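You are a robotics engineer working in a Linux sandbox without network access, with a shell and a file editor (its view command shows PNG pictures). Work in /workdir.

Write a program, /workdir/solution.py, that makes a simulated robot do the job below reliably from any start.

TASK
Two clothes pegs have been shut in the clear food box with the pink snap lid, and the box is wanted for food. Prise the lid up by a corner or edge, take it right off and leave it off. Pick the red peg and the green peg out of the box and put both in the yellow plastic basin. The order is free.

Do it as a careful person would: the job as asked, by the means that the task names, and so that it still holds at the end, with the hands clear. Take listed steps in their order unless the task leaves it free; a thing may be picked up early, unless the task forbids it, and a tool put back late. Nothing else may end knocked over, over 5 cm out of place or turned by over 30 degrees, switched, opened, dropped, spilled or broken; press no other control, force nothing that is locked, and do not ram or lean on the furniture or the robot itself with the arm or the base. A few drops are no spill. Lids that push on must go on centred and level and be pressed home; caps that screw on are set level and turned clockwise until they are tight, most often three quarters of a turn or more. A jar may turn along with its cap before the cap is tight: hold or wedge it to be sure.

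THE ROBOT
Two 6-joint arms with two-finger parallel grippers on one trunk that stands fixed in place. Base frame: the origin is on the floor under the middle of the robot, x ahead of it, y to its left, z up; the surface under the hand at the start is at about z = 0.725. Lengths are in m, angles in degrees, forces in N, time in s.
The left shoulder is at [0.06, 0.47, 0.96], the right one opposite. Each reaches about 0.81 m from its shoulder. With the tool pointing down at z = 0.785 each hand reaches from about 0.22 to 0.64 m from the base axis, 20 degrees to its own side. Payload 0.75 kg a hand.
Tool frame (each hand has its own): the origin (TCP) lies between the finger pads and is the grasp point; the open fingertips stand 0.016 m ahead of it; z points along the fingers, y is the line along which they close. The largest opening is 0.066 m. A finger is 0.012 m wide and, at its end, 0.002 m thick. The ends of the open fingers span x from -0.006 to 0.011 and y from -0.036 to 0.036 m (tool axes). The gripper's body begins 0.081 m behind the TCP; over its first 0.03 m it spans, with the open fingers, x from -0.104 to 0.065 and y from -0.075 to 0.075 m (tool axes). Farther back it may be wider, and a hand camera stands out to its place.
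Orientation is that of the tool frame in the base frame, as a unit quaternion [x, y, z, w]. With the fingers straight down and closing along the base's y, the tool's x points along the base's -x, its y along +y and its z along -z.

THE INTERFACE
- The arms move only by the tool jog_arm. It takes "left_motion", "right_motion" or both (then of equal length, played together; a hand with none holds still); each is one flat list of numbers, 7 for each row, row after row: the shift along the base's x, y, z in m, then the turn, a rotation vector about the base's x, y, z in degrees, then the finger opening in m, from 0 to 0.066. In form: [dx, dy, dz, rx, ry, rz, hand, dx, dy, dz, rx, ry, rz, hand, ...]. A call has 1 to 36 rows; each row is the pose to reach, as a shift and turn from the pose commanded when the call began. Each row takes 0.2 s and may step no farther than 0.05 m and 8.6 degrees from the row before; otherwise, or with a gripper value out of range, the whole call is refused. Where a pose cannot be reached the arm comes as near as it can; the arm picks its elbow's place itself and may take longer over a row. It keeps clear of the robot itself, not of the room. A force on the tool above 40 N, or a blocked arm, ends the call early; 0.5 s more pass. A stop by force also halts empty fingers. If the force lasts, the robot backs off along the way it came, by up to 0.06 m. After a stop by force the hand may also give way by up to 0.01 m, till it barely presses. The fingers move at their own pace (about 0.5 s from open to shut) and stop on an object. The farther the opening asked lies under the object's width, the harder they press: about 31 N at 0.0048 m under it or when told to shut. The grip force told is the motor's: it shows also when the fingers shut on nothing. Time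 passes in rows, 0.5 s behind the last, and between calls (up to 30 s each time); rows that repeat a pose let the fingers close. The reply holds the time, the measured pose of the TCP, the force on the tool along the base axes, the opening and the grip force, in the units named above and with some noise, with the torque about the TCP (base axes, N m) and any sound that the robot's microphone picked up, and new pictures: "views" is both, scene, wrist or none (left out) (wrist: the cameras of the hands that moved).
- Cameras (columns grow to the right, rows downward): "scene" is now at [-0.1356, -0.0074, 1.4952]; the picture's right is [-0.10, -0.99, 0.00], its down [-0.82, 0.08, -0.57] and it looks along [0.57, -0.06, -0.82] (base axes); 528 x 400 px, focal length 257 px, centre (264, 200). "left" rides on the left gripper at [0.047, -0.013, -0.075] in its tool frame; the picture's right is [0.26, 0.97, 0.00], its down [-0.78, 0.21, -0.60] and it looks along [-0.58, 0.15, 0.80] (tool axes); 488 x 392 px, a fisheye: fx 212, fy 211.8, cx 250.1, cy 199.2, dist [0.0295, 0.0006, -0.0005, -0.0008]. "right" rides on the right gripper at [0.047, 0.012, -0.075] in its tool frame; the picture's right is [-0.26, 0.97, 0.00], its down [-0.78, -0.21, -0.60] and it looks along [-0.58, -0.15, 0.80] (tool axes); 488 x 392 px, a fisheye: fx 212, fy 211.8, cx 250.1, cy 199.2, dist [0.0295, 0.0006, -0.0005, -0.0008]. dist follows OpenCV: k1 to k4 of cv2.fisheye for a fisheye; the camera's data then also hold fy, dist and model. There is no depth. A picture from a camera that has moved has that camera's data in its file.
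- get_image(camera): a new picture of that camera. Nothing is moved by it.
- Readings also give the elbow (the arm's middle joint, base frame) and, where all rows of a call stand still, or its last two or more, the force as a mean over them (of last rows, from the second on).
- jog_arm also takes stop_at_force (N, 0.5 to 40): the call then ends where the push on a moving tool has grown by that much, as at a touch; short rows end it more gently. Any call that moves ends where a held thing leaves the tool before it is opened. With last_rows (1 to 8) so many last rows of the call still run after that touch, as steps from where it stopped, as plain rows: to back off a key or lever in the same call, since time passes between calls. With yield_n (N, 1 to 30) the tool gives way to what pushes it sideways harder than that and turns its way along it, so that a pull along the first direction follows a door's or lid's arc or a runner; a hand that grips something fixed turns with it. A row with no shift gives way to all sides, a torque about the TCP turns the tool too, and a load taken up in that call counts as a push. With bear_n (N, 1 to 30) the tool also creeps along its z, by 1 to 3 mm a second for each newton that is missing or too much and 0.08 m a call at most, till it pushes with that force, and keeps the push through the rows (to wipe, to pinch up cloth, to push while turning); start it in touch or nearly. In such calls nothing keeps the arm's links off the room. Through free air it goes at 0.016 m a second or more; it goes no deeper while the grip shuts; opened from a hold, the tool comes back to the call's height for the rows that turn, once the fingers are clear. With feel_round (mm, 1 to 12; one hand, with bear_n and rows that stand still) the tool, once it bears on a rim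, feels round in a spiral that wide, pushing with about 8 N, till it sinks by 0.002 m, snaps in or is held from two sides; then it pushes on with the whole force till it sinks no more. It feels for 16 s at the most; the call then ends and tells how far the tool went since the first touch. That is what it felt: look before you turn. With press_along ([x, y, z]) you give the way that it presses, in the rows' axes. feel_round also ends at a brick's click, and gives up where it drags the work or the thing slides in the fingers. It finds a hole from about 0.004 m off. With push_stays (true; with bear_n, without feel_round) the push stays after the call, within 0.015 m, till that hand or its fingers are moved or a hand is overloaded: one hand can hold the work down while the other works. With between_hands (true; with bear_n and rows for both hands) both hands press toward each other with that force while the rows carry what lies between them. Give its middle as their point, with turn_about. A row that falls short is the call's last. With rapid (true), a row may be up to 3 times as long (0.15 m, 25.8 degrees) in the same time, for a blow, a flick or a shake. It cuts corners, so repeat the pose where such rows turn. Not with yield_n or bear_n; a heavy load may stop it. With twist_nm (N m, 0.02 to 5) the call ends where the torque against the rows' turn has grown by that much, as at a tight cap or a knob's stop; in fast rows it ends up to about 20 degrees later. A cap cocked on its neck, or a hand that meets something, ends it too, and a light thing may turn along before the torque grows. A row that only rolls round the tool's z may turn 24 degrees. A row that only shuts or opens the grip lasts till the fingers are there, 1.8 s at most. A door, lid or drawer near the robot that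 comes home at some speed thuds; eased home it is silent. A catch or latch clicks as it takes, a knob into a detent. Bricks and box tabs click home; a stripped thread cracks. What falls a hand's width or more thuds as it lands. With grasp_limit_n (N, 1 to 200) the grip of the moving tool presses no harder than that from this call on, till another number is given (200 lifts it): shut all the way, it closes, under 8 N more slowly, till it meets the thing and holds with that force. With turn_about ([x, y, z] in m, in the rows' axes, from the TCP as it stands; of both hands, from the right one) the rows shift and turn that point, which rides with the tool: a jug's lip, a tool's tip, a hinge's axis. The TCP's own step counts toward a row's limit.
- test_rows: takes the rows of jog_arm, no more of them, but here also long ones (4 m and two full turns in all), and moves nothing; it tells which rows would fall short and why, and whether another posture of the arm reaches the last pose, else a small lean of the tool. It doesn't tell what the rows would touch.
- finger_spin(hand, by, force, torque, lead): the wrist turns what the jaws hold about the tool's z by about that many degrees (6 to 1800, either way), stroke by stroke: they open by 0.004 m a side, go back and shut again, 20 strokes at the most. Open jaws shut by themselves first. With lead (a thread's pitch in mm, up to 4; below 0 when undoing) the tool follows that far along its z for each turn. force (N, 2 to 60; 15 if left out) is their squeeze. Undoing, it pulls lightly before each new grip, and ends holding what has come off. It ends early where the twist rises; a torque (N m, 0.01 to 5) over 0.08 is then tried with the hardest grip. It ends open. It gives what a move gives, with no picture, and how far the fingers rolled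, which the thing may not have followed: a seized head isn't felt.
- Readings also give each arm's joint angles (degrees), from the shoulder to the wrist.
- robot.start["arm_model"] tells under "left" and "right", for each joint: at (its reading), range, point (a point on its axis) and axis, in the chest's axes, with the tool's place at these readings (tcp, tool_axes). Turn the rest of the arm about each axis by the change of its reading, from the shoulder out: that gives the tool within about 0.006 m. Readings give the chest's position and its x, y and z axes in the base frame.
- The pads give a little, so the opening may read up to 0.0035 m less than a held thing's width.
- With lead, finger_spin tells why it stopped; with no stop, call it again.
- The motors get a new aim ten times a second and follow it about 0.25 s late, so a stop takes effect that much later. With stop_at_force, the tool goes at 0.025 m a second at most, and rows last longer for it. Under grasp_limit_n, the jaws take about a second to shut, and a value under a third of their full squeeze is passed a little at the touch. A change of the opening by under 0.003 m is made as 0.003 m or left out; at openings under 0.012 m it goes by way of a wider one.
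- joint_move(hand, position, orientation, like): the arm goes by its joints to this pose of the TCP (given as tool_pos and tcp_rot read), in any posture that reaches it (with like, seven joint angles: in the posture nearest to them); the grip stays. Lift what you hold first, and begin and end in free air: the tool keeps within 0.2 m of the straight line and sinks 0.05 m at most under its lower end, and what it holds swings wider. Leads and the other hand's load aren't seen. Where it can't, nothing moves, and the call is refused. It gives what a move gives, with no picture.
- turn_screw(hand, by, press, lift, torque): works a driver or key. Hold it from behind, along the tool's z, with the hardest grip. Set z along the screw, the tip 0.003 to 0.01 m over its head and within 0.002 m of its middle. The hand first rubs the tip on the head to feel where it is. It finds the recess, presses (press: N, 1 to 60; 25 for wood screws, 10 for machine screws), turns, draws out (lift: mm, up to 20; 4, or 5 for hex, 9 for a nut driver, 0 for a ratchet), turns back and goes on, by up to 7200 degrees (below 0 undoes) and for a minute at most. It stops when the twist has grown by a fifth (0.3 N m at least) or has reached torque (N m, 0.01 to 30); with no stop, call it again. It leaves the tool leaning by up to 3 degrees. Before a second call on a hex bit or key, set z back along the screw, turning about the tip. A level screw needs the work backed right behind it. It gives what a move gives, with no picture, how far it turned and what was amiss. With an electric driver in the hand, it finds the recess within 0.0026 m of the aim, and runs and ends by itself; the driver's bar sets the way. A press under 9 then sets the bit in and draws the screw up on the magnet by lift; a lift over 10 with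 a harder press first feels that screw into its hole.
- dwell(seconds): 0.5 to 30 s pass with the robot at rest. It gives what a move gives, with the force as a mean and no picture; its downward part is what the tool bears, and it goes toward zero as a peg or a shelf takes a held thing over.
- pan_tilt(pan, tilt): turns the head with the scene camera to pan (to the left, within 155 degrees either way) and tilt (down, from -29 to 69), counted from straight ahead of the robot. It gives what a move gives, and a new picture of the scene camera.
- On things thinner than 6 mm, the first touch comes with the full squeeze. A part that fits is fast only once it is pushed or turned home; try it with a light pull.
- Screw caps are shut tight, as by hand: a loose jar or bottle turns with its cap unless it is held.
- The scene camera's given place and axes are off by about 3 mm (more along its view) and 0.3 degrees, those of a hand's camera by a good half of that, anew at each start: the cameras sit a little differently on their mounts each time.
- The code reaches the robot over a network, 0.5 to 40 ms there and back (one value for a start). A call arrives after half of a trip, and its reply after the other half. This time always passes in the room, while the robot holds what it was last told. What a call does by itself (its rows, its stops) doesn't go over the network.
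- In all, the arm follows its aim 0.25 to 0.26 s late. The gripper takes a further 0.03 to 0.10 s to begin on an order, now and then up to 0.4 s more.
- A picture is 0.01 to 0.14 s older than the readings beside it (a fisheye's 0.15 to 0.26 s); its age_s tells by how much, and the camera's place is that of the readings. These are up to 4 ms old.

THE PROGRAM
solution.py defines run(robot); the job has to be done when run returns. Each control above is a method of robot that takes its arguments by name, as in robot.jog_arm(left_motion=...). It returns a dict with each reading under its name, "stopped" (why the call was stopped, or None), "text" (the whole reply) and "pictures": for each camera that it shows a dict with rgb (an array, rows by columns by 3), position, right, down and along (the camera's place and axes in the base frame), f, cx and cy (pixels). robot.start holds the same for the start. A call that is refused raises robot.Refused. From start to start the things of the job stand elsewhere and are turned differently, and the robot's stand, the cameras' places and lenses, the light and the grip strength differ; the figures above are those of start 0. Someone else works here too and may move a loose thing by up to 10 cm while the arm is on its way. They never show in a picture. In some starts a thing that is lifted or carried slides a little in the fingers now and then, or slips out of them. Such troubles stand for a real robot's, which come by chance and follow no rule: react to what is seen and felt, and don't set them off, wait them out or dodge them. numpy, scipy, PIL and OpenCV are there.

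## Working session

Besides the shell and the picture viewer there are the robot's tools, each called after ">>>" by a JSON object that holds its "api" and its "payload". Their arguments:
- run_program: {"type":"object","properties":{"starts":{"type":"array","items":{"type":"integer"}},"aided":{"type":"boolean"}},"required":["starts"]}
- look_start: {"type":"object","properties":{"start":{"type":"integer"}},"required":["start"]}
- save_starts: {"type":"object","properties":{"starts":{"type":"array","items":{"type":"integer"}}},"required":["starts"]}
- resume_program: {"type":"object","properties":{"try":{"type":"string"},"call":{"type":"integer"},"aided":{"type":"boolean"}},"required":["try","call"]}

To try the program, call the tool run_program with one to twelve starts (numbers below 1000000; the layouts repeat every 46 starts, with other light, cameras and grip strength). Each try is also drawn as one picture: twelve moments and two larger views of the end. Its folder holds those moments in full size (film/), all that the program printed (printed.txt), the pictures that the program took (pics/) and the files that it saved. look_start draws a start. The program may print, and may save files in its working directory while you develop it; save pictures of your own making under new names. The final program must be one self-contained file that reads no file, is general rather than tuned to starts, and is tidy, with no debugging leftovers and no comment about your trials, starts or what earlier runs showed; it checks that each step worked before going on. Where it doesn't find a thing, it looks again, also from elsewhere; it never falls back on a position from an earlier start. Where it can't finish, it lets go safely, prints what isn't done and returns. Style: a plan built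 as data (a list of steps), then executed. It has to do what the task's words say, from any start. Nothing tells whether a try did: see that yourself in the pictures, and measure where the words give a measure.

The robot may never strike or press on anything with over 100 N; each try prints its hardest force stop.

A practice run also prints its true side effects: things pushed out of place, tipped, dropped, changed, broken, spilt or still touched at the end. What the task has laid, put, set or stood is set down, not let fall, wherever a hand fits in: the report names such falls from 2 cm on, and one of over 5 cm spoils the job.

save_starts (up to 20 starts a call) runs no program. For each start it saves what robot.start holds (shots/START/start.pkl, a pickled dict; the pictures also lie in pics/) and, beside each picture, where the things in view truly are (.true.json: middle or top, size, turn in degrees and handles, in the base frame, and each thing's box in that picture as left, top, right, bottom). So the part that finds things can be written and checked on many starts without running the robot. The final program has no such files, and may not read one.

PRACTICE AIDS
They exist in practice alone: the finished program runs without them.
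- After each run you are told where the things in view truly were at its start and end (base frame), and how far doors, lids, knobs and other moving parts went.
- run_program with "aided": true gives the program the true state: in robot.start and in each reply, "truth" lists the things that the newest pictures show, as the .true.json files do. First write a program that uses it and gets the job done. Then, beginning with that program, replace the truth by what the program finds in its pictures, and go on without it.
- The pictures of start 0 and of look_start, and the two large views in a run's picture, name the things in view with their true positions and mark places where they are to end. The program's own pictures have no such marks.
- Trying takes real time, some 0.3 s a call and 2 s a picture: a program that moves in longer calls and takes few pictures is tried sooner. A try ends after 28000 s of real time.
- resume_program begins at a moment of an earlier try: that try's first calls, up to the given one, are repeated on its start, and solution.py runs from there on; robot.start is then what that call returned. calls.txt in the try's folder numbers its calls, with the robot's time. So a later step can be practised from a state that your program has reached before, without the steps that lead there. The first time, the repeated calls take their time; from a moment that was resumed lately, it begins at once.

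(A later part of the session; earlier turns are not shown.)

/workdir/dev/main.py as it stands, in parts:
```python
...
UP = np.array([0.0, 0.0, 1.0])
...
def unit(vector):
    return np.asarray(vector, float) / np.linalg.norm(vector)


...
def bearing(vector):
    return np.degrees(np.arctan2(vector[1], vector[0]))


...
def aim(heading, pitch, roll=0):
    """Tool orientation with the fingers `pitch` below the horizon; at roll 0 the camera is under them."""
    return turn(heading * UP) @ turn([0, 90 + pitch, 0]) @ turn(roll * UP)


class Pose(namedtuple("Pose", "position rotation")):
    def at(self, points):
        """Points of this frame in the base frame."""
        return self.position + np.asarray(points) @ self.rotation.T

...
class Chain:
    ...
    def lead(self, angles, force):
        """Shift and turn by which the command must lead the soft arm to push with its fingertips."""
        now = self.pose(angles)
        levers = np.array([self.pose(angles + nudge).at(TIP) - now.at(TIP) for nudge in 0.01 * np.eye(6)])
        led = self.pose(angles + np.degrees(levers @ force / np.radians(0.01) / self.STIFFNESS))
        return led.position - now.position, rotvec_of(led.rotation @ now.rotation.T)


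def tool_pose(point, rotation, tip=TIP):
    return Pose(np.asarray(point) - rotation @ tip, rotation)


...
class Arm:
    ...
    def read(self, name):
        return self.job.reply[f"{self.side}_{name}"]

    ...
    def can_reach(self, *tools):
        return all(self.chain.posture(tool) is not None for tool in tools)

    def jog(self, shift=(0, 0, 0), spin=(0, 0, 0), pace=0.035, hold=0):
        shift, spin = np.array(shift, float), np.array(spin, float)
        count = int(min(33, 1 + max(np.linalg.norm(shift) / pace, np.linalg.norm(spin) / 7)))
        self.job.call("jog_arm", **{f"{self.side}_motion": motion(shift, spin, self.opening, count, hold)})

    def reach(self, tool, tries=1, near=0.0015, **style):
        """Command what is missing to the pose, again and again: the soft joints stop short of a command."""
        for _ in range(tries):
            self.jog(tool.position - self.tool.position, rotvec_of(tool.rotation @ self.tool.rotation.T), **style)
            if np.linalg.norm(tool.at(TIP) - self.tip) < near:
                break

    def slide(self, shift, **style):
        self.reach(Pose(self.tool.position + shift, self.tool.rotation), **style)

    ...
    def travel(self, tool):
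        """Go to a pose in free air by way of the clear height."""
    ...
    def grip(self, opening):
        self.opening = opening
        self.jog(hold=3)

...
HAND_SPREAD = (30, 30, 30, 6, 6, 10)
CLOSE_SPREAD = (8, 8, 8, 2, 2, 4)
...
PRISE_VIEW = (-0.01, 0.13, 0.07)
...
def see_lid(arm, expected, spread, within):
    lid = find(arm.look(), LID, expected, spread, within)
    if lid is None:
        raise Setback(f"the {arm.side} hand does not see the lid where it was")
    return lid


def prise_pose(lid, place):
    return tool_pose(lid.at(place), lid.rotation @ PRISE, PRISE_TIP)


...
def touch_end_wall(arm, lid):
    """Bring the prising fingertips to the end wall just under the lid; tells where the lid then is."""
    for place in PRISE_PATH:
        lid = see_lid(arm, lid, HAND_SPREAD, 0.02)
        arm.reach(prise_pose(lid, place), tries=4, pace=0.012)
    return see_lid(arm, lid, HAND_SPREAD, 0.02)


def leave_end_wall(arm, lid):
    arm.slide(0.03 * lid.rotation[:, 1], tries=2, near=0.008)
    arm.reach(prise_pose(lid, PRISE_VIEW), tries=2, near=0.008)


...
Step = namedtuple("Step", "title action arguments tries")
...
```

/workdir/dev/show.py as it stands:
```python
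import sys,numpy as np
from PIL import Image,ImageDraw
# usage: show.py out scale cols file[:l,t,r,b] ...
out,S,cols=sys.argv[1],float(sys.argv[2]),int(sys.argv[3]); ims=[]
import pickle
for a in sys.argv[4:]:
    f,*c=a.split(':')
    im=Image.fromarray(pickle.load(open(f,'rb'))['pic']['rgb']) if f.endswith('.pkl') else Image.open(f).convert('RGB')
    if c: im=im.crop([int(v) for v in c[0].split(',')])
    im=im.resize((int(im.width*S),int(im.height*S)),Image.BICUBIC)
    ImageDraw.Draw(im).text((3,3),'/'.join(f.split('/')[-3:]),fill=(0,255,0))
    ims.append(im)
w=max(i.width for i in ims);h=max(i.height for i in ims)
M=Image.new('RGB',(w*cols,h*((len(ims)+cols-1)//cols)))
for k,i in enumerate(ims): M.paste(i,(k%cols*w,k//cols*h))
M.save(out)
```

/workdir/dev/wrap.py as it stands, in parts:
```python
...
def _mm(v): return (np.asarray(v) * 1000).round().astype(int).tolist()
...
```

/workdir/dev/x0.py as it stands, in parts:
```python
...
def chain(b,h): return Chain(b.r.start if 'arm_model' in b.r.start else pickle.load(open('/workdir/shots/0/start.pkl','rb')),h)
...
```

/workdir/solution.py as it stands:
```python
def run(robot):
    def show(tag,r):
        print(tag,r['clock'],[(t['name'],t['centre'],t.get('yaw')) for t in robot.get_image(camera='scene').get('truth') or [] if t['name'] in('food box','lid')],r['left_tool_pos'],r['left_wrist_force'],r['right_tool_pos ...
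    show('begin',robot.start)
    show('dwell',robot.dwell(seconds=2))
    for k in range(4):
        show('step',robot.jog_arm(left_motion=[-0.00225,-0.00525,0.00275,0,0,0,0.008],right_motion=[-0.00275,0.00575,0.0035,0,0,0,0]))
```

```bash
cd /workdir && sed -n 898,960p dev/main.py; ls runs; ls runs/020_start6 | head -30; cat runs/020_start6/calls.txt | head -80
```

```text
        nearest = min(job.arms, key=lambda arm: apart(arm.chain.shoulder, job.basin.position))
        if arm is nearest or serves(arm, basin_floor(job.basin)):
            put_in_basin(job, arm)
            return
        put_on_table(job, arm)
    raise Setback(f"the {colour} peg did not get to the basin")


# ------------------------------------------------------------------ the plan

def clear_hands(job):
    for arm in job.arms:
        arm.park()


def regroup(job):
    """After a setback: draw the hands back the way they came and take a fresh look."""
    for arm in job.arms:
        if arm.load and not arm.holds(0.003, 0.02):
            arm.load = None
        if arm.tip[2] < LID_Z + 0.03:
            arm.reach(hover(arm.tool, 0.05), tries=2, near=0.015, pace=0.015)
    survey(job)
    if getattr(job, "lost", None):
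        colour, job.lost = job.lost, None
        search_peg(job, colour)


Step = namedtuple("Step", "title action arguments tries")

PLAN = [
    Step("find the box and the basin", survey, (), 2),
    Step("prise the lid up", prise_lid, (), 6),
    Step("take the lid off", remove_lid, (), 5),
    Step("put the green peg in the basin", move_peg, ("green",), 6),
    Step("put the red peg in the basin", move_peg, ("red",), 6),
    Step("clear the hands", clear_hands, (), 2),
]


def carry_out(job, step):
    for attempt in range(step.tries):
        try:
            if attempt:
                regroup(job)
            step.action(job, *step.arguments)
            return True
        except Setback as setback:
            print(f"{step.title}: {setback}")
    return False


def run(robot):
    job = Job(robot)
    for index, step in enumerate(PLAN):
        if not carry_out(job, step):
            print("Not done:", "; ".join(step.title for step in PLAN[index:]))
            return
    print("Done: the lid is off and both pegs are in the basin.")
004_start1
005_start0
006_start0
007_start0
008_start0
009_start0
010_start0
011_start0
012_start0
013_start0
014_start0
015_start0
016_start0
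017_start0
018_start0
019_start0
020_start0
020_start6
021_start0
calls.txt
film
film.png
finds.pkl
p01.pkl
p02.pkl
p03.pkl
p04.pkl
p05.pkl
p06.pkl
p07.pkl
p08.pkl
p09.pkl
p10.pkl
p11.pkl
p12.pkl
p13.pkl
p14.pkl
p15.pkl
p16.pkl
p17.pkl
p18.pkl
p19.pkl
p20.pkl
p21.pkl
p22.pkl
p23.pkl
p24.pkl
p25.pkl
p26.pkl
1 1.5 s joint_move
2 2.3 s jog_arm
3 4.6 s joint_move
4 5.3 s jog_arm
5 6.6 s pan_tilt
6 9.4 s joint_move
7 10.3 s jog_arm
8 12.4 s joint_move
9 13.6 s jog_arm
10 14.6 s jog_arm
11 14.6 s get_image
12 15.7 s jog_arm
13 15.7 s get_image
14 16.8 s jog_arm
15 17.5 s jog_arm
16 18.4 s jog_arm
17 18.5 s get_image
18 20.1 s jog_arm
19 20.9 s jog_arm
20 21.8 s jog_arm
21 22.8 s jog_arm
22 22.8 s get_image
23 24.6 s jog_arm
24 25.4 s jog_arm
25 26.3 s jog_arm
26 26.3 s get_image
27 27.4 s jog_arm
28 28.3 s jog_arm
29 28.3 s get_image
30 29.4 s jog_arm
31 30.3 s jog_arm
32 30.3 s get_image
33 31.9 s jog_arm
34 33.4 s jog_arm
35 34.8 s jog_arm
36 35.5 s jog_arm
37 36.3 s jog_arm
38 37.0 s jog_arm
39 38.2 s jog_arm
40 38.9 s jog_arm
41 40.5 s jog_arm
42 42.6 s joint_move
43 43.4 s jog_arm
44 44.3 s jog_arm
45 44.4 s get_image
46 46.6 s jog_arm
47 47.3 s jog_arm
48 48.1 s jog_arm
49 49.6 s jog_arm
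50 50.4 s jog_arm
51 51.9 s jog_arm
52 53.9 s jog_arm
53 56.6 s jog_arm
54 58.8 s jog_arm
55 59.5 s jog_arm
56 61.1 s jog_arm
57 62.2 s jog_arm
58 63.3 s jog_arm
59 64.2 s jog_arm
60 65.8 s jog_arm
61 67.1 s jog_arm
62 68.7 s jog_arm
63 70.8 s joint_move
64 71.5 s jog_arm
65 72.5 s jog_arm
66 72.5 s get_image
67 75.6 s jog_arm
68 76.3 s jog_arm
69 77.3 s jog_arm
70 77.3 s get_image
71 79.5 s jog_arm
72 80.3 s jog_arm
73 81.3 s jog_arm
74 81.3 s get_image
75 83.2 s jog_arm
76 84.0 s jog_arm
77 84.7 s jog_arm
78 85.5 s jog_arm
79 86.2 s jog_arm
80 87.0 s jog_arm
```

View /workdir/start0/pics/000_scene.png

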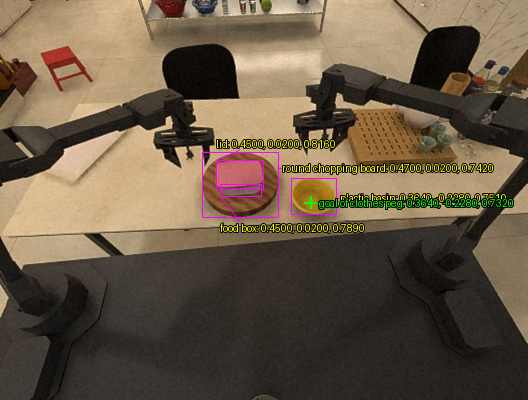

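```bash
cd /workdir && cat runs/020_start6/printed.txt | head -60; echo ------; cat runs/021_start0/printed.txt | head -60; echo; cat dev/e9.py | head -80
```

```text
[1.5] park<head_views l JM -> [318, 569, 968] F [12, 4, 3] 0.066 q [-21, -12, 118, 0, 76, -21]  
[2.3] travel<park l [-2, 1, 6] -> [316, 570, 973] F [12, 4, 3] 0.066 q   
[4.6] park<head_views r JM -> [318, -569, 967] F [14, -4, 3] 0.066 q [-21, -12, 118, 0, 76, -21]  
[5.3] travel<park r [-1, -1, 7] -> [317, -570, 974] F [12, -4, 3] 0.066 q   
  PIC #1 scene box [450, 191, 789] 90 0 | basin [591, -131, 751] -66 0 | lid [450, 191, 816] 90 0
   FIND #1 basin ([586, -127, 778], [-5.0, 0.3, 175.7], 'moved', [86, -127, 2]) 0.1
   FIND #1 lid ([447, 193, 817], [0.8, -0.9, 0.3], 'moved', [-53, 193, 1]) 0.0
[9.4] prise_lid<<module> l JM -> [440, 327, 942] F [3, 2, 6] 0.066 q [-8, 10, 132, 93, 65, -6]  
[10.3] travel<prise_lid l [0, -1, -58] -> [440, 324, 883] F [4, 1, 4] 0.0079 q   
[12.4] prise_lid<<module> r JM -> [426, 66, 923] F [-12, -14, 2] 0.066 q [46, 38, 69, 47, 42, -67]  
[13.6] travel<prise_lid r [2, 4, -19] -> [431, 73, 910] F [2, 1, 6] 0.0 q   
[14.6] look<see_lid l [0, 0, 0] -> [439, 324, 881] F [1, 1, 6] 0.0079 q   
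  PIC #2 left box [450, 191, 789] 90 0 | basin [591, -131, 751] -66 0 | lid [450, 191, 816] 90 0
   FIND #2 lid ([461, 196, 825], [-3.2, 2.8, 3.4], 'moved', [14, 3, 8]) 0.1
[15.7] look<see_lid r [0, 0, 0] -> [431, 73, 909] F [1, 1, 5] 0.0 q   
  PIC #3 right box [450, 191, 789] 90 0 | basin [591, -131, 751] -66 0 | lid [450, 191, 816] 90 0 | peg [651, 385, 730] 90 0
   FIND #3 lid ([457, 193, 821], [0.5, -3.2, -0.7], 'moved', [10, 0, 4]) 0.1
[16.8] prise_lid<<module> r [13, 8, -58] -> [438, 81, 845] F [-13, -13, 5] 0.0 q   
[17.5] prise_lid<<module> r [6, -1, 6] -> [445, 81, 849] F [-14, -13, 3] 0.0 q   
[18.4] look<see_lid r [0, 0, 0] -> [445, 81, 849] F [-13, -12, 3] 0.0 q   
  PIC #4 right box [450, 191, 789] 90 0 | peg [441, 185, 769] 90 0 | basin [591, -131, 751] -66 0 | lid [450, 191, 816] 90 0 | peg [651, 385, 730] 90 0
   FIND #4 lid ([454, 193, 819], [0.6, -3.4, -0.9], 'moved', [-3, 0, -2]) 0.1
[20.1] prise_lid<<module> r [9, 20, -60] -> [455, 98, 792] F [-14, -16, 6] 0.0 q   
[20.9] prise_lid<<module> r [-1, 3, -3] -> [456, 101, 789] F [-15, -17, 6] 0.0 q   
[21.8] prise_lid<<module> r [-1, 16, -1] -> [455, 117, 788] F [-18, -19, 6] 0.0 q   
[22.8] look<see_lid l [0, 0, 0] -> [438, 323, 881] F [-1, 0, 4] 0.0079 q   
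  PIC #5 left box [450, 192, 789] 90 0 | peg [441, 186, 769] 90 0 | basin [591, -131, 751] -66 0 | lid [450, 192, 816] 90 0 | peg [651, 385, 730] 90 0
   FIND #5 lid ([461, 196, 826], [-3.4, 2.8, 3.4], 'moved', [0, 1, 0]) 0.0
[24.6] touch_end_wall<prise_lid l [20, -25, -61] -> [455, 301, 820] F [-8, 1, 8] 0.0079 q   
[25.4] touch_end_wall<prise_lid l [3, -2, 0] -> [458, 299, 821] F [-9, 0, 7] 0.0079 q   
[26.3] look<see_lid l [0, 0, 0] -> [458, 298, 821] F [-9, 1, 8] 0.0079 q   
  PIC #6 left box [450, 192, 789] 90 0 | peg [441, 186, 769] 90 0 | basin [591, -131, 751] -66 0 | lid [450, 192, 816] 90 0 | peg [651, 385, 730] 90 0
   FIND #6 lid ([464, 200, 824], [-2.8, 3.4, 3.9], 'moved', [3, 4, -2]) 0.1
[27.4] touch_end_wall<prise_lid l [2, -7, -21] -> [460, 292, 800] F [-9, 1, 8] 0.0079 q   
[28.3] look<see_lid l [0, 0, 0] -> [460, 291, 800] F [-9, 0, 7] 0.0079 q   
  PIC #7 left box [450, 192, 789] 90 0 | peg [441, 186, 769] 90 0 | basin [591, -131, 751] -66 0 | lid [450, 192, 816] 90 0 | peg [651, 385, 730] 90 0
   FIND #7 lid ([465, 201, 823], [-2.6, 3.4, 3.9], 'moved', [1, 1, -1]) 0.0
[29.4] touch_end_wall<prise_lid l [2, -13, -1] -> [462, 279, 801] F [-7, 2, 7] 0.0079 q   
[30.3] look<see_lid l [0, 0, 0] -> [462, 279, 801] F [-7, 2, 7] 0.0079 q   
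  PIC #8 left box [450, 192, 789] 90 0 | peg [441, 186, 769] 90 0 | basin [591, -131, 751] -66 0 | lid [450, 192, 816] 90 0 | peg [651, 385, 730] 90 0
   FIND #8 lid ([465, 201, 822], [-2.7, 3.4, 4.0], 'moved', [-1, 0, -1]) 0.1
[31.9] prise_lid<<module> l [-7, -17, 2] -> [465, 279, 800] F [-7, 17, 8] 0.0072 q   
[31.9] prise_lid<<module> r [-23, 23, 18] -> [453, 119, 789] F [-2, -20, 3] 0.0 q   
[33.4] grip<prise_lid l [0, 0, 0] -> [465, 279, 800] F [-7, 17, 7] 0.0396 q  pop 
[34.8] prise_lid<<module> l [7, 17, -2] -> [463, 278, 799] F [-5, -1, 7] 0.0403 q   
[34.8] prise_lid<<module> r [23, -23, -18] -> [452, 119, 788] F [4, 6, 2] 0.0 q   
[35.5] slide<prise_lid r [0, -20, 0] -> [448, 96, 766] F [16, 18, -9] 0.0 q   
[36.3] slide<prise_lid r [4, 2, 21] -> [450, 96, 778] F [6, 8, -10] 0.0 q   
[37.0] slide<leave_end_wall l [-2, 30, -1] -> [464, 307, 799] F [2, 0, 5] 0.0403 q   
[38.2] leave_end_wall<prise_lid l [-11, 29, 84] -> [451, 336, 874] F [10, 1, -10] 0.0403 q   
[38.9] leave_end_wall<prise_lid l [1, 0, 9] -> [451, 337, 883] F [10, 2, -9] 0.0403 q   
[40.5] travel<park r [0, 0, 154] -> [457, 103, 931] F [1, 2, -8] 0.0 q   
[42.6] park<prise_lid r JM -> [320, -570, 966] F [13, -4, 0] 0.0 q [-21, -12, 118, 0, 75, -21]  
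[43.4] travel<park r [-3, 0, 8] -> [317, -570, 973] F [12, -4, 0] 0.0 q   
[44.3] look<see_lid l [0, 0, 0] -> [450, 337, 884] F [7, 1, -8] 0.0403 q   
  PIC #9 left box [444, 193, 789] 96 0 | peg [434, 186, 769] 99 0 | basin [591, -131, 751] -66 0 | lid [423, 187, 819] 108 6 | peg [651, 385, 730] 90 0
   FIND #9 lid ([436, 191, 833], [-2.2, -2.4, 21.4], 'moved', [-29, -9, 10]) 0.1
[46.6] remove_lid<<module> l [-48, -51, -52] -> [402, 285, 839] F [-2, 0, 7] 0.0322 q   
[47.3] remove_lid<<module> l [-3, -1, -7] -> [401, 284, 835] F [5, 1, 4] 0.0322 q   
[48.1] remove_lid<<module> l [-2, 0, -2] -> [400, 284, 832] F [5, 1, 4] 0.0322 q   
------
begin 29.9 [('food box', [0.45, 0.021, 0.789], 90.0), ('lid', [0.45, 0.021, 0.816], 90.0)] [0.457, 0.116, 0.8027] [-8.1, 7.4, 8.4] [0.4501, -0.0681, 0.7971] [-5.7, -6.3, 4.7]
dwell 32.5 [('food box', [0.45, 0.021, 0.789], 90.0), ('lid', [0.45, 0.021, 0.816], 90.0)] [0.4575, 0.1159, 0.8027] [-7.0, 5.7, 7.3] [0.4503, -0.0682, 0.7969] [-3.9, -6.3, 3.4]
step 33.4 [('food box', [0.449, 0.021, 0.79], 90.0), ('lid', [0.449, 0.021, 0.818], 90.0)] [0.4579, 0.1153, 0.8013] [-4.3, 7.8, 5.1] [0.4486, -0.0675, 0.7952] [-6.6, -9.3, 3.8]
step 34.2 [('food box', [0.462, 0.02, 0.809], 89.0), ('lid', [0.476, 0.02, 0.833], 89.0)] [0.4561, 0.1122, 0.7995] [-3.5, 9.5, 1.4] [0.4465, -0.0654, 0.7944] [-8.4, -14.3, 1.7]
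step 34.9 [('food box', [0.461, 0.021, 0.809], 89.0), ('lid', [0.475, 0.021, 0.833], 89.0)] [0.4573, 0.1132, 0.7977] [-0.5, 10.6, -3.1] [0.4466, -0.064, 0.794] [-8.0, -16.7, 0.6]
step 35.6 [('food box', [0.46, 0.021, 0.808], 89.0), ('lid', [0.473, 0.021, 0.832], 89.0)] [0.4579, 0.1131, 0.796] [3.0, 13.2, -6.5] [0.4465, -0.0639, 0.7929] [-6.0, -19.8, -0.8]

def run(robot):
    b=Bot(robot); b.grip={'left':0.008,'right':0.0}
    cl,Rl=see(b,'left',np.array([0.461,0.022,0.82]))
    H=3
    dl,Al=give(b,'left',np.array([0,-H,0])); dr,Ar=give(b,'right',np.array([0,H,0]))
    for k in range(10):
        both(b,(b.cmd['left'][0]+dl,Al@b.cmd['left'][1]),(b.cmd['right'][0]+dr,Ar@b.cmd['right'][1]),n=1,tag='sq')
        cl,Rl=see(b,'left',cl,Rl); b.shot('right')
        if b.last['stopped'] or b.last.get('heard'): break
```

```bash
cd /workdir && for r in 014 015 016 017; do echo == $r; cut -c1-260 runs/${r}_start0/printed.txt | tail -22; done
```

```text
== 014
     lid [461.  22. 820.] [-0.5 -2.2  1.5] 0.18 tip [  1.1  75.9 -18.2] y [-0.72 -0.15 -0.68] lid [0.451, 0.021, 0.816] 90.0 0 box [0.451, 0.021, 0.789] 90.0 0
       food box [0.451, 0.021, 0.789] 90.0 0 [0.76, 0.817]
       lid [0.451, 0.021, 0.816] 90.0 0 [0.811, 0.821]
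[-0.016  -0.033   0.0169] [-0.0161  0.0371  0.0251]
[18.8] squeeze l [464.  114.8 798.1] e [0. 0. 0.] re [0. 0. 0.] F [1.5, 0.9, -0.8] T [-0.24, -0.12, -0.06] 0.0072 0.0 STOP stopped in row 8 (left hand): the force on the tool passed its limit at 40 N (the readings are from after the stop); the commanded pose i
[18.8] squeeze r [460.1 -69.9 819.7] e [0. 0. 0.] re [0. 0. 0.] F [5.9, 1.5, 0.0] T [0.24, 0.02, 0.28] 0.0 24.3 STOP stopped in row 8 (left hand): the force on the tool passed its limit at 40 N (the readings are from after the stop); the commanded pose is now 
     lid [493.   9. 852.] [  9.1 -12.5  10.4] 4.34 tip [-22.8  83.1 -59.9] y [-0.85 -0.14 -0.51] lid [0.459, 0.022, 0.84] 92.0 11 box [0.459, 0.02, 0.793] 92.0 4
[20.3] open l [464.8 115.3 799.1] e [0.8 0.5 1. ] re [-0.1 -0.2  0.1] F [-0.5, 0.5, 1.2] T [0.32, 0.24, 0.13] 0.0396 0.1  
clock: 20.3
left_tool_pos: [0.4648, 0.1153, 0.7991]
left_tcp_rot: [-0.469, 0.633, -0.611, -0.074]
left_wrist_force: [-0.5, 0.5, 1.2]
left_mean force: [0.32, 0.14, 0.98]
left_torque: [0.32, 0.24, 0.13]
left_opening: 0.0396
left_grasp_force: 0.1
left_joint angles: [31.0, 45.4, 0.0, 114.1, 146.0, 58.5,
     lid [467.  25. 831.] [ 1.9 -2.1  4.5] 0.25 tip [  5.4  71.5 -32.3] y [-0.72 -0.15 -0.67] lid [0.457, 0.023, 0.827] 93.0 2 box [0.457, 0.02, 0.792] 93.0 3
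       food box [0.457, 0.02, 0.792] 93.0 3 [0.759, 0.825]
       lid [0.457, 0.023, 0.827] 93.0 2 [0.819, 0.835]
       food box [0.457, 0.02, 0.792] 93.0 3 [0.759, 0.825]
       lid [0.457, 0.023, 0.827] 93.0 2 [0.819, 0.835]
== 015
       food box [0.458, 0.02, 0.791] 92.0 2 [0.76, 0.822]
       lid [0.458, 0.021, 0.818] 92.0 2 [0.811, 0.825]
[23.2] sq l [462.3 114.1 798.2] e [ 14.4  23.3 -13.1] re [1.  1.7 4.3] F [-8.8, 29.4, 5.5] T [-0.25, -0.2, -0.38] 0.007 0.0  
[23.2] sq r [460.4 -72.4 817.1] e [ 20.8 -27.4 -12.6] re [-1.8  0.7 -3.8] F [-5.5, -28.9, 5.7] T [0.19, -0.09, 0.05] 0.0 24.5  
     lid [469.  23. 823.] [-3.2 -2.   4. ] 0.2 tip [  0.8  74.7 -18.4] y [-0.72 -0.1  -0.68] lid [0.459, 0.021, 0.819] 92.0 2 box [0.459, 0.02, 0.791] 92.0 3
       food box [0.459, 0.02, 0.791] 92.0 2 [0.759, 0.823]
       lid [0.459, 0.021, 0.819] 92.0 2 [0.811, 0.827]
[24.0] sq l [463.  114.2 798.5] e [ 16.7  27.  -14.6] re [1.2 1.9 4.8] F [-14.6, 34.0, 9.3] T [-0.09, -0.13, 0.03] 0.007 0.1  
[24.0] sq r [461.9 -72.3 818.6] e [ 23.8 -31.4 -13.7] re [-1.9  0.9 -4.2] F [-6.4, -33.6, 10.2] T [0.0, 0.09, 0.12] 0.0 24.4  
     lid [469.  22. 823.] [-3.2 -2.2  4.1] 0.21 tip [  1.4  75.1 -18.2] y [-0.72 -0.1  -0.68] lid [0.46, 0.021, 0.82] 93.0 3 box [0.46, 0.02, 0.792] 93.0 3
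       food box [0.46, 0.02, 0.792] 93.0 3 [0.759, 0.825]
       lid [0.46, 0.021, 0.82] 93.0 3 [0.811, 0.829]
[25.0] sq l [463.4 114.2 798.4] e [ 18.6  30.6 -16.4] re [1.4 2.2 5.2] F [-10.4, 35.4, 5.8] T [-0.32, -0.2, -0.06] 0.007 0.1  
[25.0] sq r [463.5 -72.  819.9] e [ 27.  -35.1 -15.1] re [-2.1  0.7 -4.7] F [-4.6, -34.6, 7.8] T [-0.08, 0.0, 0.09] 0.0 24.4  
     lid [470.  23. 824.] [-4.  -2.2  4.8] 0.21 tip [  1.4  75.  -18.1] y [-0.73 -0.08 -0.68] lid [0.461, 0.022, 0.82] 94.0 4 box [0.461, 0.02, 0.793] 94.0 4
       food box [0.461, 0.02, 0.793] 94.0 4 [0.759, 0.826]
       lid [0.461, 0.021, 0.82] 94.0 4 [0.81, 0.83]
[26.1] sq l [464.3 113.7 797.7] e [0. 0. 0.] re [0. 0. 0.] F [-1.7, 1.7, -1.4] T [-0.34, -0.17, 0.0] 0.0072 0.0 STOP stopped in row 1 (left hand): the force on the tool passed its limit at 40 N (the readings are from after the stop); the commanded pose is now 
[26.1] sq r [467.  -72.9 822. ] e [0. 0. 0.] re [0. 0. 0.] F [2.3, 0.6, 0.3] T [0.22, 0.02, 0.29] 0.0 24.9 STOP stopped in row 1 (left hand): the force on the tool passed its limit at 40 N (the readings are from after the stop); the commanded pose is now the m
     lid [473.  23. 824.] [-4.8 -2.1  5.8] 0.23 tip [  1.2  75.1 -18.1] y [-0.73 -0.06 -0.68] lid [0.463, 0.021, 0.821] 94.0 4 box [0.463, 0.019, 0.793] 94.0 4
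       food box [0.463, 0.019, 0.793] 94.0 4 [0.759, 0.828]
       lid [0.463, 0.021, 0.821] 94.0 4 [0.81, 0.832]
== 016
     lid [465.  22. 821.] [-1.2 -2.1  2.1] 0.18 tip [  1.   75.3 -18.3] y [-0.72 -0.15 -0.68] lid [0.455, 0.02, 0.817] 91.0 1 box [0.455, 0.02, 0.79] 91.0 1
[22.8] open l [465.3 115.1 801.6] e [4.  0.6 2.9] re [-0.7 -0.2  0.4] F [-11.1, 25.9, 9.9] T [-0.41, -0.1, 0.0] 0.0233 0.0  
     lid [466.  21. 821.] [-1.5 -2.1  3.1] 0.18 tip [  6.1  76.2 -15.1] y [-0.72 -0.14 -0.68] lid [0.456, 0.02, 0.817] 92.0 1 box [0.456, 0.019, 0.79] 92.0 1
       food box [0.456, 0.019, 0.79] 92.0 1 [0.76, 0.82]
       lid [0.456, 0.02, 0.817] 92.0 1 [0.811, 0.824]
[24.0] open l [462.5 112.8 799.6] e [ 1.2 -1.7  0.9] re [ 0.1 -0.6 -0.3] F [-6.2, 21.0, 6.6] T [-0.07, 0.03, -0.16] 0.0396 0.1  {'heard': 'pop'}
     lid [501.  25. 850.] [ 4.7 -5.2 63.9] 0.42 tip [ 41.5  62.2 -55. ] y [-0.54  0.52 -0.66] lid [0.454, 0.019, 0.837] 93.0 12 box [0.455, 0.018, 0.791] 93.0 2
       food box [0.455, 0.018, 0.791] 93.0 2 [0.759, 0.823]
       lid [0.455, 0.019, 0.837] 93.0 12 [0.815, 0.859]
== 017
     lid [461.  22. 820.] [-0.5 -2.1  1.4] 0.2 tip [  0.8  75.7 -18.5] y [-0.72 -0.15 -0.67] lid [0.451, 0.021, 0.816] 90.0 0 box [0.451, 0.021, 0.789] 90.0 0
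[17.7]  r [451.3 -73.9 803.3] e [1.3 2.1 3.9] re [ 0.1 -0.5  0.1] F [0.0, 2.3, 5.0] T [-0.4, -0.07, -0.21] 0.0 24.4  
[18.4] fix r [450.3 -74.9 799.5] e [1.6 3.2 4. ] re [ 0.2 -0.7  0.2] F [2.4, 4.7, 5.5] T [-0.42, -0.04, -0.15] 0.0 24.4  
[19.1]  r [446.2 -72.3 795.1] e [-2.2 -2.1 -0.3] re [ 0.  -0.   0.3] F [-9.7, -10.9, 7.2] T [0.38, 0.04, 0.19] 0.0 24.5  
[19.8] fix r [451.7 -69.7 796.3] e [-0.5 -4.8 -3.4] re [-0.2  0.3 -0.2] F [-12.0, -13.6, 8.0] T [0.46, 0.05, 0.27] 0.0 24.2  
     lid [464.  22. 820.] [-0.8 -2.   3.4] 0.24 tip [  0.4  75.1 -19. ] y [-0.72 -0.12 -0.68] lid [0.455, 0.021, 0.817] 93.0 0 box [0.455, 0.02, 0.789] 93.0 0
[20.9] sq l [460.7 115.9 798. ] e [ 4.7  6.  -3.8] re [0.3 0.2 1.6] F [-4.3, 11.8, 8.0] T [0.02, 0.01, -0.17] 0.007 0.0  
[20.9] sq r [454.3 -67.8 798.4] e [ 4.6 -9.8 -5.9] re [-0.7  0.4 -0.8] F [-12.6, -19.1, 8.2] T [0.32, 0.07, 0.15] 0.0 24.1  
     lid [467.  24. 821.] [-1.6 -2.1  3.8] 0.21 tip [  0.4  75.1 -19. ] y [-0.72 -0.12 -0.68] lid [0.457, 0.022, 0.818] 92.0 1 box [0.457, 0.021, 0.79] 92.0 1
[22.1] open l [462.1 116.5 798.7] e [ 6.1  6.6 -3.1] re [0.3 0.1 1.9] F [-6.1, 12.9, 8.6] T [0.29, 0.18, 0.06] 0.0386 0.1  {'heard': 'pop'}
     lid [468.  24. 825.] [-2.7 -2.7  5.1] 0.18 tip [  2.2  75.4 -21.1] y [-0.73 -0.09 -0.68] lid [0.458, 0.023, 0.822] 94.0 2 box [0.458, 0.022, 0.792] 95.0 3
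       food box [0.458, 0.022, 0.792] 95.0 3 [0.759, 0.825]
       lid [0.458, 0.023, 0.822] 94.0 2 [0.814, 0.83]
```

```bash
cd /workdir && grep -n "bear_n\|press_along\|push_stays" dev/e*.py dev/lib0.py dev/x0.py | cut -c1-220; cat dev/e3.py; for r in 006 007 008; do echo == $r; cut -c1-230 runs/${r}_start0/printed.txt | tail -14; done
```

```text
dev/e3.py:8:    b.go('right',hold=9,bear_n=30,press_along=[0,0,-1],push_stays=True)
def run(robot):
    b=Bot(robot); b.grip['left']=0.0
    c=np.array([0.456,0.014,0.816])
    Rg=aim(47,75,0);spot=np.array([0.018,-0.052,0.005])
    jm(b,'right',c+spot+[-0.02,-0.02,0.09],Rg)
    cl,Rl=see(b,'right',c)
    reach(b,'right',cl+Rl@(spot+[0,0,0.01])-Rg@TIP,Rg,grip=0.0,n=1)
    b.go('right',hold=9,bear_n=30,press_along=[0,0,-1],push_stays=True)
    print(b.last['text'])
    b.shot('right')
    for k in range(5):
        b.by('left',[0,0,0.008],step=0.002)
        print('      R',b.last['right_tool_pos'],b.last['right_wrist_force'])
        b.shot('left')
    b.shot('scene')
== 006
     extra {"left joints allow a turn about the tool's z of": [80.0, -260.0]}
       food box [0.454, 0.025, 0.803] 92.0 13 [0.755, 0.852]
       clothes peg [0.444, 0.02, 0.785] 91.0 13 [0.773, 0.796]
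       clothes peg [0.466, 0.042, 0.784] 92.0 13 [0.772, 0.795]
       lid [0.459, 0.021, 0.83] 92.0 13 [0.803, 0.857]
      R [0.4764, 0.0091, 0.8488] [-2.2, 0.0, 17.0]
       food box [0.454, 0.025, 0.803] 92.0 13 [0.755, 0.852]
       clothes peg [0.444, 0.02, 0.785] 91.0 13 [0.773, 0.796]
       clothes peg [0.466, 0.042, 0.784] 92.0 13 [0.772, 0.795]
       lid [0.459, 0.021, 0.83] 92.0 13 [0.803, 0.857]
       food box [0.454, 0.025, 0.803] 92.0 13 [0.755, 0.852]
       clothes peg [0.444, 0.02, 0.785] 91.0 13 [0.773, 0.796]
       clothes peg [0.466, 0.042, 0.784] 92.0 13 [0.772, 0.795]
       lid [0.459, 0.021, 0.83] 92.0 13 [0.803, 0.857]
== 007
     extra {"left joints allow a turn about the tool's z of": [80.0, -260.0], 'stops so far': '1, the hardest at 40 N'}
       food box [0.463, 0.032, 0.79] 93.0 1 [0.76, 0.82]
       clothes peg [0.456, 0.025, 0.771] 93.0 1 [0.765, 0.777]
       clothes peg [0.478, 0.047, 0.77] 94.0 1 [0.764, 0.777]
       lid [0.464, 0.032, 0.817] 93.0 1 [0.811, 0.824]
      R [0.4584, 0.0608, 0.8425] [1.5, 2.4, 1.6]
       food box [0.463, 0.032, 0.79] 93.0 1 [0.76, 0.82]
       clothes peg [0.456, 0.025, 0.771] 93.0 1 [0.765, 0.777]
       clothes peg [0.478, 0.047, 0.77] 94.0 1 [0.764, 0.777]
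       lid [0.464, 0.032, 0.817] 93.0 1 [0.811, 0.824]
       food box [0.463, 0.032, 0.79] 93.0 1 [0.76, 0.82]
       clothes peg [0.456, 0.025, 0.771] 93.0 1 [0.765, 0.777]
       clothes peg [0.478, 0.047, 0.77] 94.0 1 [0.764, 0.777]
       lid [0.464, 0.032, 0.817] 93.0 1 [0.811, 0.824]
== 008
     extra {"left joints allow a turn about the tool's z of": [80.0, -260.0]}
       food box [0.463, 0.026, 0.795] 96.0 6 [0.757, 0.833]
       clothes peg [0.455, 0.019, 0.776] 95.0 6 [0.768, 0.785]
       clothes peg [0.476, 0.042, 0.776] 96.0 6 [0.768, 0.784]
       lid [0.465, 0.024, 0.823] 96.0 6 [0.807, 0.838]
      R [0.4952, -0.0122, 0.8405] [-2.9, -2.9, 34.7]
       food box [0.463, 0.026, 0.795] 96.0 6 [0.757, 0.833]
       clothes peg [0.455, 0.019, 0.776] 95.0 6 [0.768, 0.785]
       clothes peg [0.476, 0.042, 0.776] 96.0 6 [0.768, 0.784]
       lid [0.465, 0.024, 0.823] 96.0 6 [0.807, 0.838]
       food box [0.463, 0.026, 0.795] 96.0 6 [0.757, 0.833]
       clothes peg [0.455, 0.019, 0.776] 95.0 6 [0.768, 0.785]
       clothes peg [0.476, 0.042, 0.776] 96.0 6 [0.768, 0.784]
       lid [0.465, 0.024, 0.823] 96.0 6 [0.807, 0.838]
```

```bash
cd /workdir && ls runs/020_start6/film runs/021_start0/film; python dev/show.py dev/m0.png 1.5 2 runs/020_start6/p04.pkl runs/020_start6/p08.pkl runs/020_start6/p09.pkl runs/020_start0/p08.pkl
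```

```text
runs/020_start6/film:
00_0s.png
01_18s.png
02_50s.png
03_76s.png
04_100s.png
05_134s.png
06_162s.png
07_220s.png
08_225s.png
09_239s.png
10_272s.png
11_281s.png

runs/021_start0/film:
00_0s.png
01_5s.png
02_11s.png
03_17s.png
04_22s.png
05_27s.png
06_32s.png
07_33s.png
08_34s.png
09_35s.png
10_36s.png
11_36s.png
```

View /workdir/dev/m0.png

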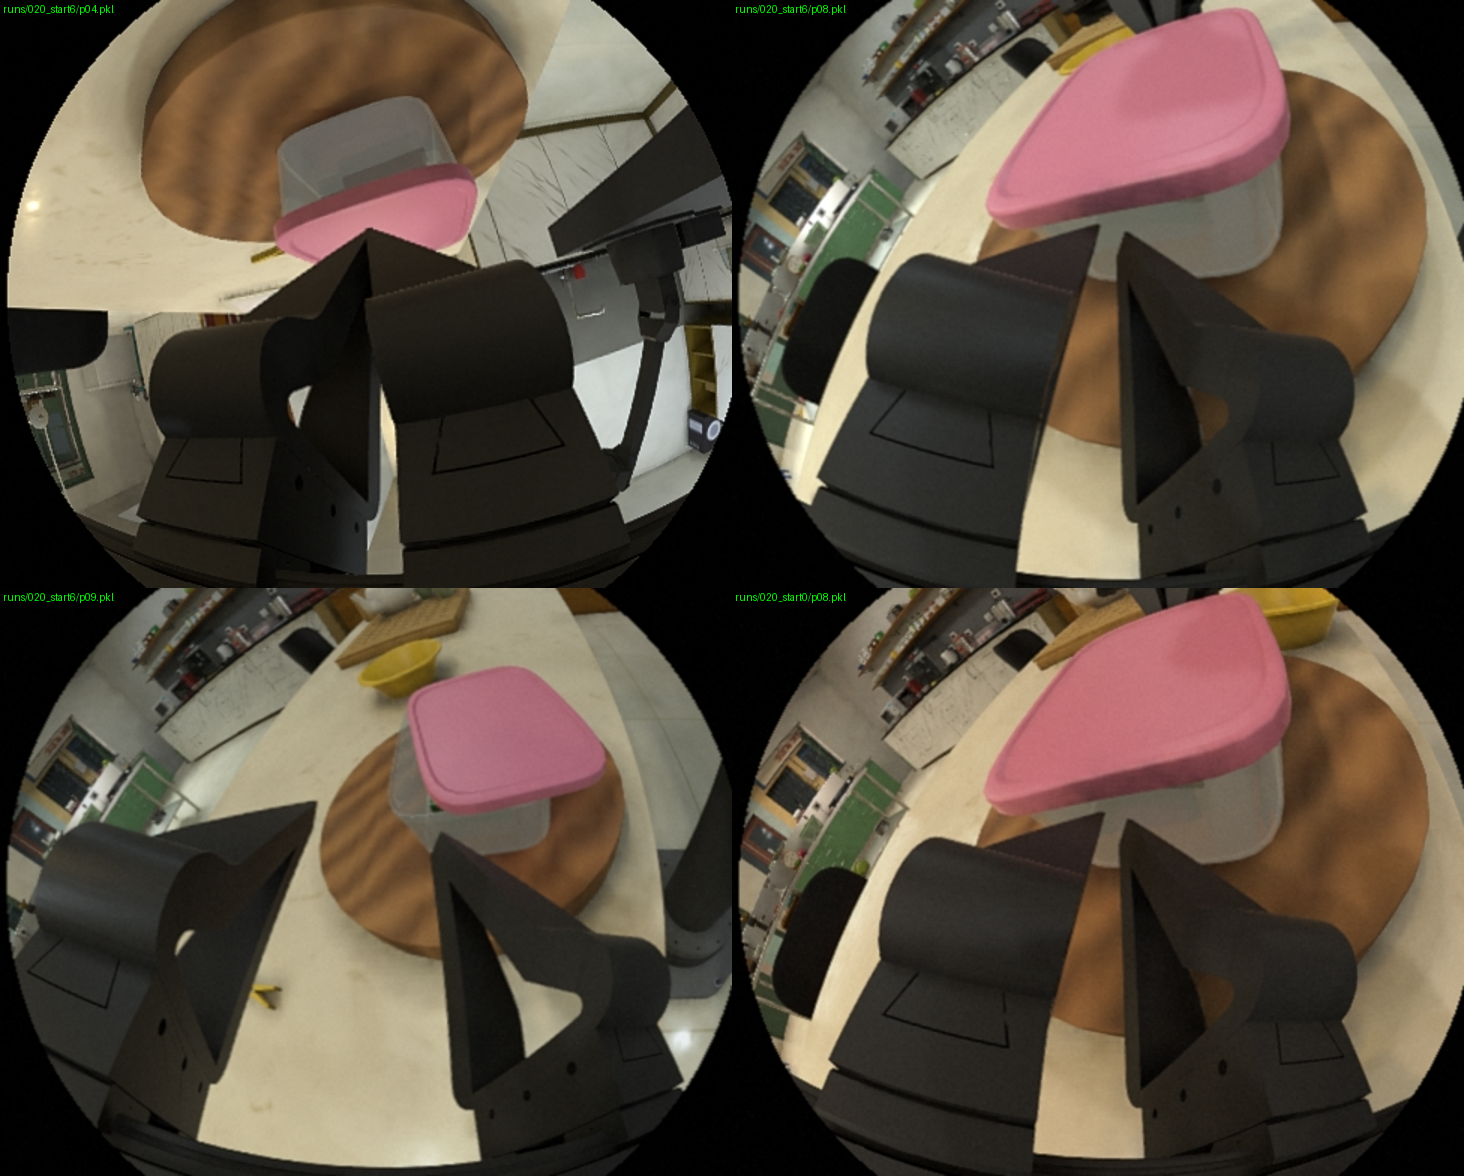

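```bash
cd /workdir && cut -c1-260 runs/008_start0/printed.txt | head -40
```

```text
   ik [46.2219 36.1731 65.9831  0.2267 62.8862 -0.9052]
[15.7] jm right p [ 0.4505 -0.0637  0.9023] err [-3.5 -5.7 -8.7] rerr [-1.2  1.1 -0.3] F [-14.0, -17.2, -1.7] T [-0.33, 0.24, -0.02] op 0.066 0.2 q [46.1, 36.3, 0.0, 67.2, 0.2, 63.2, -0.7] 
       food box [0.456, 0.014, 0.789] 90.0 0 [0.76, 0.817]
       clothes peg [0.472, 0.027, 0.77] 90.0 0 [0.764, 0.775]
       lid [0.456, 0.014, 0.816] 90.0 0 [0.811, 0.821]
       food box [0.456, 0.014, 0.789] 90.0 0 [0.76, 0.817]
       clothes peg [0.472, 0.027, 0.77] 90.0 0 [0.764, 0.775]
       lid [0.456, 0.014, 0.816] 90.0 0 [0.811, 0.821]
       clothes peg [0.651, 0.214, 0.73] 90.0 0 [0.725, 0.736]
   lid right [0.4621 0.026  0.8156] [ 2.7  2.7 -1.1] 292 0.41 tip in lid [-13.4 -86.6  73.8] z [ 0.2021  0.1251 -0.9713] y [-0.7399  0.6693 -0.0677]
[16.9]  right p [ 0.4805 -0.0267  0.8427] err [-2.4977 -5.2145 -9.7708] rerr [-0.9  0.9 -0.1] F [-19.6, -20.3, -0.2] T [0.2, -0.32, 0.09] op 0.0 23.2 q [46.5, 51.0, 0.0, 51.6, 0.1, 63.6, -0.5] 
     extra {"right joints allow a turn about the tool's z of": [170.0, -170.0]}
       food box [0.456, 0.014, 0.789] 90.0 0 [0.76, 0.817]
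       clothes peg [0.472, 0.027, 0.77] 90.0 0 [0.764, 0.775]
       lid [0.456, 0.014, 0.816] 90.0 0 [0.811, 0.821]
       clothes peg [0.651, 0.214, 0.73] 90.0 0 [0.725, 0.736]
[17.6] fix right p [ 0.4812 -0.0262  0.8426] err [ -0.7954  -4.2291 -10.9416] rerr [-0.8  0.7 -0.1] F [-11.1, -12.2, -0.2] T [0.21, -0.4, 0.05] op 0.0 22.5 q [46.5, 51.3, 0.0, 51.2, 0.1, 63.7, -0.5] 
     extra {"right joints allow a turn about the tool's z of": [170.0, -170.0]}
       food box [0.456, 0.014, 0.789] 90.0 0 [0.76, 0.817]
       clothes peg [0.472, 0.027, 0.77] 90.0 0 [0.764, 0.775]
       lid [0.456, 0.014, 0.816] 90.0 0 [0.811, 0.821]
       clothes peg [0.651, 0.214, 0.73] 90.0 0 [0.725, 0.736]
[20.1]  right p [ 0.4902 -0.019   0.8387] err [  8.2046   2.9709 -14.8416] rerr [ 2.  -1.9 -0.3] F [3.6, 2.9, 30.4] T [-0.68, 0.69, 0.03] op 0.0 23.2 q [46.4, 51.3, 0.0, 52.7, 0.0, 58.3, -0.5] 
     extra {"right joints allow a turn about the tool's z of": [170.0, -170.0]}
       food box [0.462, 0.019, 0.789] 92.0 0 [0.76, 0.818]
       clothes peg [0.477, 0.033, 0.77] 93.0 0 [0.764, 0.775]
       lid [0.462, 0.019, 0.816] 92.0 0 [0.811, 0.822]
       clothes peg [0.651, 0.214, 0.73] 90.0 0 [0.725, 0.736]
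clock: 20.1
left_tool_pos: [0.4105, 0.0977, 0.8159]
left_tcp_rot: [0.717, 0.289, 0.252, 0.583]
left_wrist_force: [-3.0, 4.7, 5.2]
left_mean force: [-2.39, 3.96, 5.45]
left_torque: [-0.12, -0.2, 0.04]
left_opening: 0.0094
left_grasp_force: 31.4
left_joint angles: [48.0, 41.4, 0.0, 124.6, 3.7, -64.8, -92.4]
left_elbow: [0.2231, 0.2889, 1.146]
right_tool_pos: [0.4902, -0.019, 0.8387]
right_tcp_rot: [-0.392, 0.907, 0.061, 0.142]
```

```bash
cd /workdir && cat > dev/mk3.sh <<'EOF'
cd /workdir; cat dev/main.py dev/wrap.py dev/$1.py > solution.py
EOF
cat >> dev/wrap.py <<'EOF'
def peek(job, name='left', tag=''):
    r = job.robot.get_image(camera=name); T = r.get('truth') or []
    print(f"  PEEK {tag}", ' | '.join(f"{t['name'].split()[-1]} {_mm(t['centre'])} {t.get('yaw'):.0f} {t.get('tilt')}" for t in T if t['name'] in ('lid', 'food box')),
          *[f"{a.side[0]} {_mm(a.tip)} F {np.round(a.read('wrist_force')).astype(int).tolist()}" for a in job.arms])
EOF
cat > dev/f1.py <<'EOF'

HOLD_TIP = np.array([0.0086, 0.0, 0.016])
HOLD_PATH = [(-0.02, -0.08, 0.10), (0, -0.055, 0.03), (0, -0.052, 0.006)]
def hold_rotation(arm, lid):
    radial = bearing(lid.at(HOLD_PATH[-1]) - arm.chain.shoulder)
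    for pitch in (60, 55, 50, 45, 40, 35, 30, 25):
        rotation = aim(radial, pitch)
        if arm.can_reach(*(tool_pose(lid.at(place), rotation, HOLD_TIP) for place in [*HOLD_PATH, (0, -0.05, -0.015)])):
            print('pitch', pitch)
            return rotation

def prise_lid(job):
    left, right = job.arms
    block = hold_rotation(right, job.lid)
    left.opening, right.opening = 0.008, 0
    left.travel(prise_pose(job.lid, PRISE_VIEW))
    right.travel(tool_pose(job.lid.at(HOLD_PATH[0]), block, HOLD_TIP))
    lid, far_view = (see_lid(arm, job.lid, HAND_SPREAD, 0.05) for arm in job.arms)
    right.reach(tool_pose(far_view.at(HOLD_PATH[1]), block, HOLD_TIP), tries=2, near=0.005)
    far_view = see_lid(right, far_view, CLOSE_SPREAD, 0.02)
    right.reach(tool_pose(far_view.at(HOLD_PATH[2]), block, HOLD_TIP), tries=2, near=0.003, pace=0.01)
    peek(job, tag='touch')
    press = right.chain.lead(right.angles, np.array([0, 0, -22.]))
    right.jog(*press, pace=0.006)
    peek(job, tag='pressed')
    lid = touch_end_wall(left, lid)
    push = left.chain.lead(left.angles, -16 * unit(lid.rotation[:, 1] * [1, 1, 0]))
    left.jog(*push, pace=0.004)
    peek(job, tag='pushed')
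    left.grip(0.04)
    peek(job, tag='opened')
    right.jog(-press[0], -press[1])
    right.slide(0.03 * UP)
    peek(job, tag='right off')
    left.jog(-push[0], -push[1])
    leave_end_wall(left, lid)
    peek(job, tag='left off')
PLAN = [Step("find", survey, (), 1), Step("prise", prise_lid, (), 1)]
EOF
sh dev/mk3.sh f1
```

```text
(no output)
```

>>> {"api": "run_program", "payload": {"starts": [0], "aided": true}}

```text
start 0: the program ran to its end; ended at 23 s after 19 calls; force stops 1, the hardest at 40 N; side effects: none; picture: runs/022_start0/film.png
truly, at the start (base frame, m): food box middle [0.45, 0.02, 0.789], turned 90.0 degrees; plastic basin middle [0.364, -0.228, 0.751], turned -159.0 degrees; lid middle [0.45, 0.02, 0.816], turned 90.0 degrees; round chopping board middle [0.47, 0.02, 0.742], turned 90.0 degrees; clothes peg middle [0.651, 0.214, 0.73], turned 90.0 degrees; clothes peg jaw middle [0.651, 0.225, 0.73], turned to -0.0 degrees (shut 0.0, open 26.0)
truly, at the end (base frame, m): food box middle [0.45, 0.02, 0.789], turned 91.0 degrees; plastic basin middle [0.364, -0.228, 0.751], turned -159.0 degrees; lid middle [0.45, 0.02, 0.816], turned 91.0 degrees; round chopping board middle [0.47, 0.02, 0.742], turned 90.0 degrees
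truly, parts that move: clothes peg jaw turns from 0 (shut) to 26 (open) degrees: -0 at the start, -0 to -0 on the way, -0 at the end
[2.1] park<head_views l JM -> [317, 569, 967] F [14, 4, 3] 0.066 q [-21, -12, 118, 0, 76, -21]  
[2.9] travel<park l [0, 1, 7] -> [316, 570, 974] F [12, 4, 2] 0.066 q   
[4.8] park<head_views r JM -> [318, -569, 967] F [14, -4, 3] 0.066 q [-21, -12, 118, 0, 76, -21]  
[5.5] travel<park r [-1, 0, 7] -> [317, -570, 974] F [14, -4, 4] 0.066 q   
  PIC #1 scene box [450, 20, 789] 90 0 | basin [364, -228, 751] -159 0
   FIND #1 basin ([358, -229, 781], [-10.6, 4.3, 171.4], 'moved', [-142, -229, 5]) 0.1
   FIND #1 lid ([450, 19, 818], [-0.2, -1.3, 0.1], 'moved', [-50, 19, 2]) 0.0
pitch 60
[9.9] prise_lid<<module> l JM -> [443, 153, 943] F [2, 1, 6] 0.066 q [24, 14, 126, 120, 45, -10]  
[10.9] travel<prise_lid l [-1, -1, -59] -> [443, 153, 883] F [3, 0, 6] 0.0072 q   
[12.9] prise_lid<<module> r JM -> [430, -63, 922] F [-10, -11, 1] 0.066 q [48, 22, 88, 0, 42, -1]  
[14.2] travel<prise_lid r [3, 5, -2] -> [434, -56, 922] F [-6, -7, 3] 0.0 q   
[15.1] look<see_lid l [0, 0, 0] -> [443, 153, 880] F [2, 0, 6] 0.0072 q   
  PIC #2 left box [450, 20, 789] 90 0 | basin [364, -228, 751] -159 0 | lid [450, 20, 816] 90 0
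   FIND #2 lid ([461, 22, 824], [-0.7, -2.0, 0.5], 'moved', [12, 3, 6]) 0.1
[16.1] look<see_lid r [0, 0, 0] -> [434, -56, 922] F [-6, -6, 1] 0.0 q   
  PIC #3 right box [450, 20, 789] 90 0 | basin [364, -228, 751] -159 0 | lid [450, 20, 816] 90 0
   FIND #3 lid ([452, 25, 822], [2.7, 0.1, -2.6], 'moved', [2, 6, 4]) 0.1
[17.4] prise_lid<<module> r [18, 28, -70] -> [450, -30, 851] F [-12, -15, 2] 0.0 q   
[18.3] look<see_lid r [0, 0, 0] -> [450, -29, 851] F [-12, -13, 2] 0.0 q   
  PIC #4 right box [450, 20, 789] 90 0 | basin [364, -228, 751] -159 0 | lid [450, 20, 816] 90 0
   FIND #4 lid ([451, 23, 820], [2.5, 0.1, -2.7], 'moved', [0, -2, -1]) 0.0
[19.5] prise_lid<<module> r [2, 4, -24] -> [452, -26, 827] F [-12, -15, 2] 0.0 q   
  PEEK touch box [450, 20, 789] 90 0 | lid [450, 20, 816] 90 0 l [442, 152, 879] F [0, 0, 5] r [452, -26, 827] F [-12, -15, 2]
[22.8] prise_lid<<module> r [-20, -23, -66] -> [455, -25, 826] F [-6, -7, -1] 0.0002 q   stopped in row 13 (right hand): the force on the tool passed its limit at 40 N (the readings are from after the stop); the commanded pose is now the measured one
prise: stopped in row 13 (right hand): the force on the tool passed its limit at 40 N (the readings are from after the stop); the commanded pose is now the measured one
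Not done: prise
```

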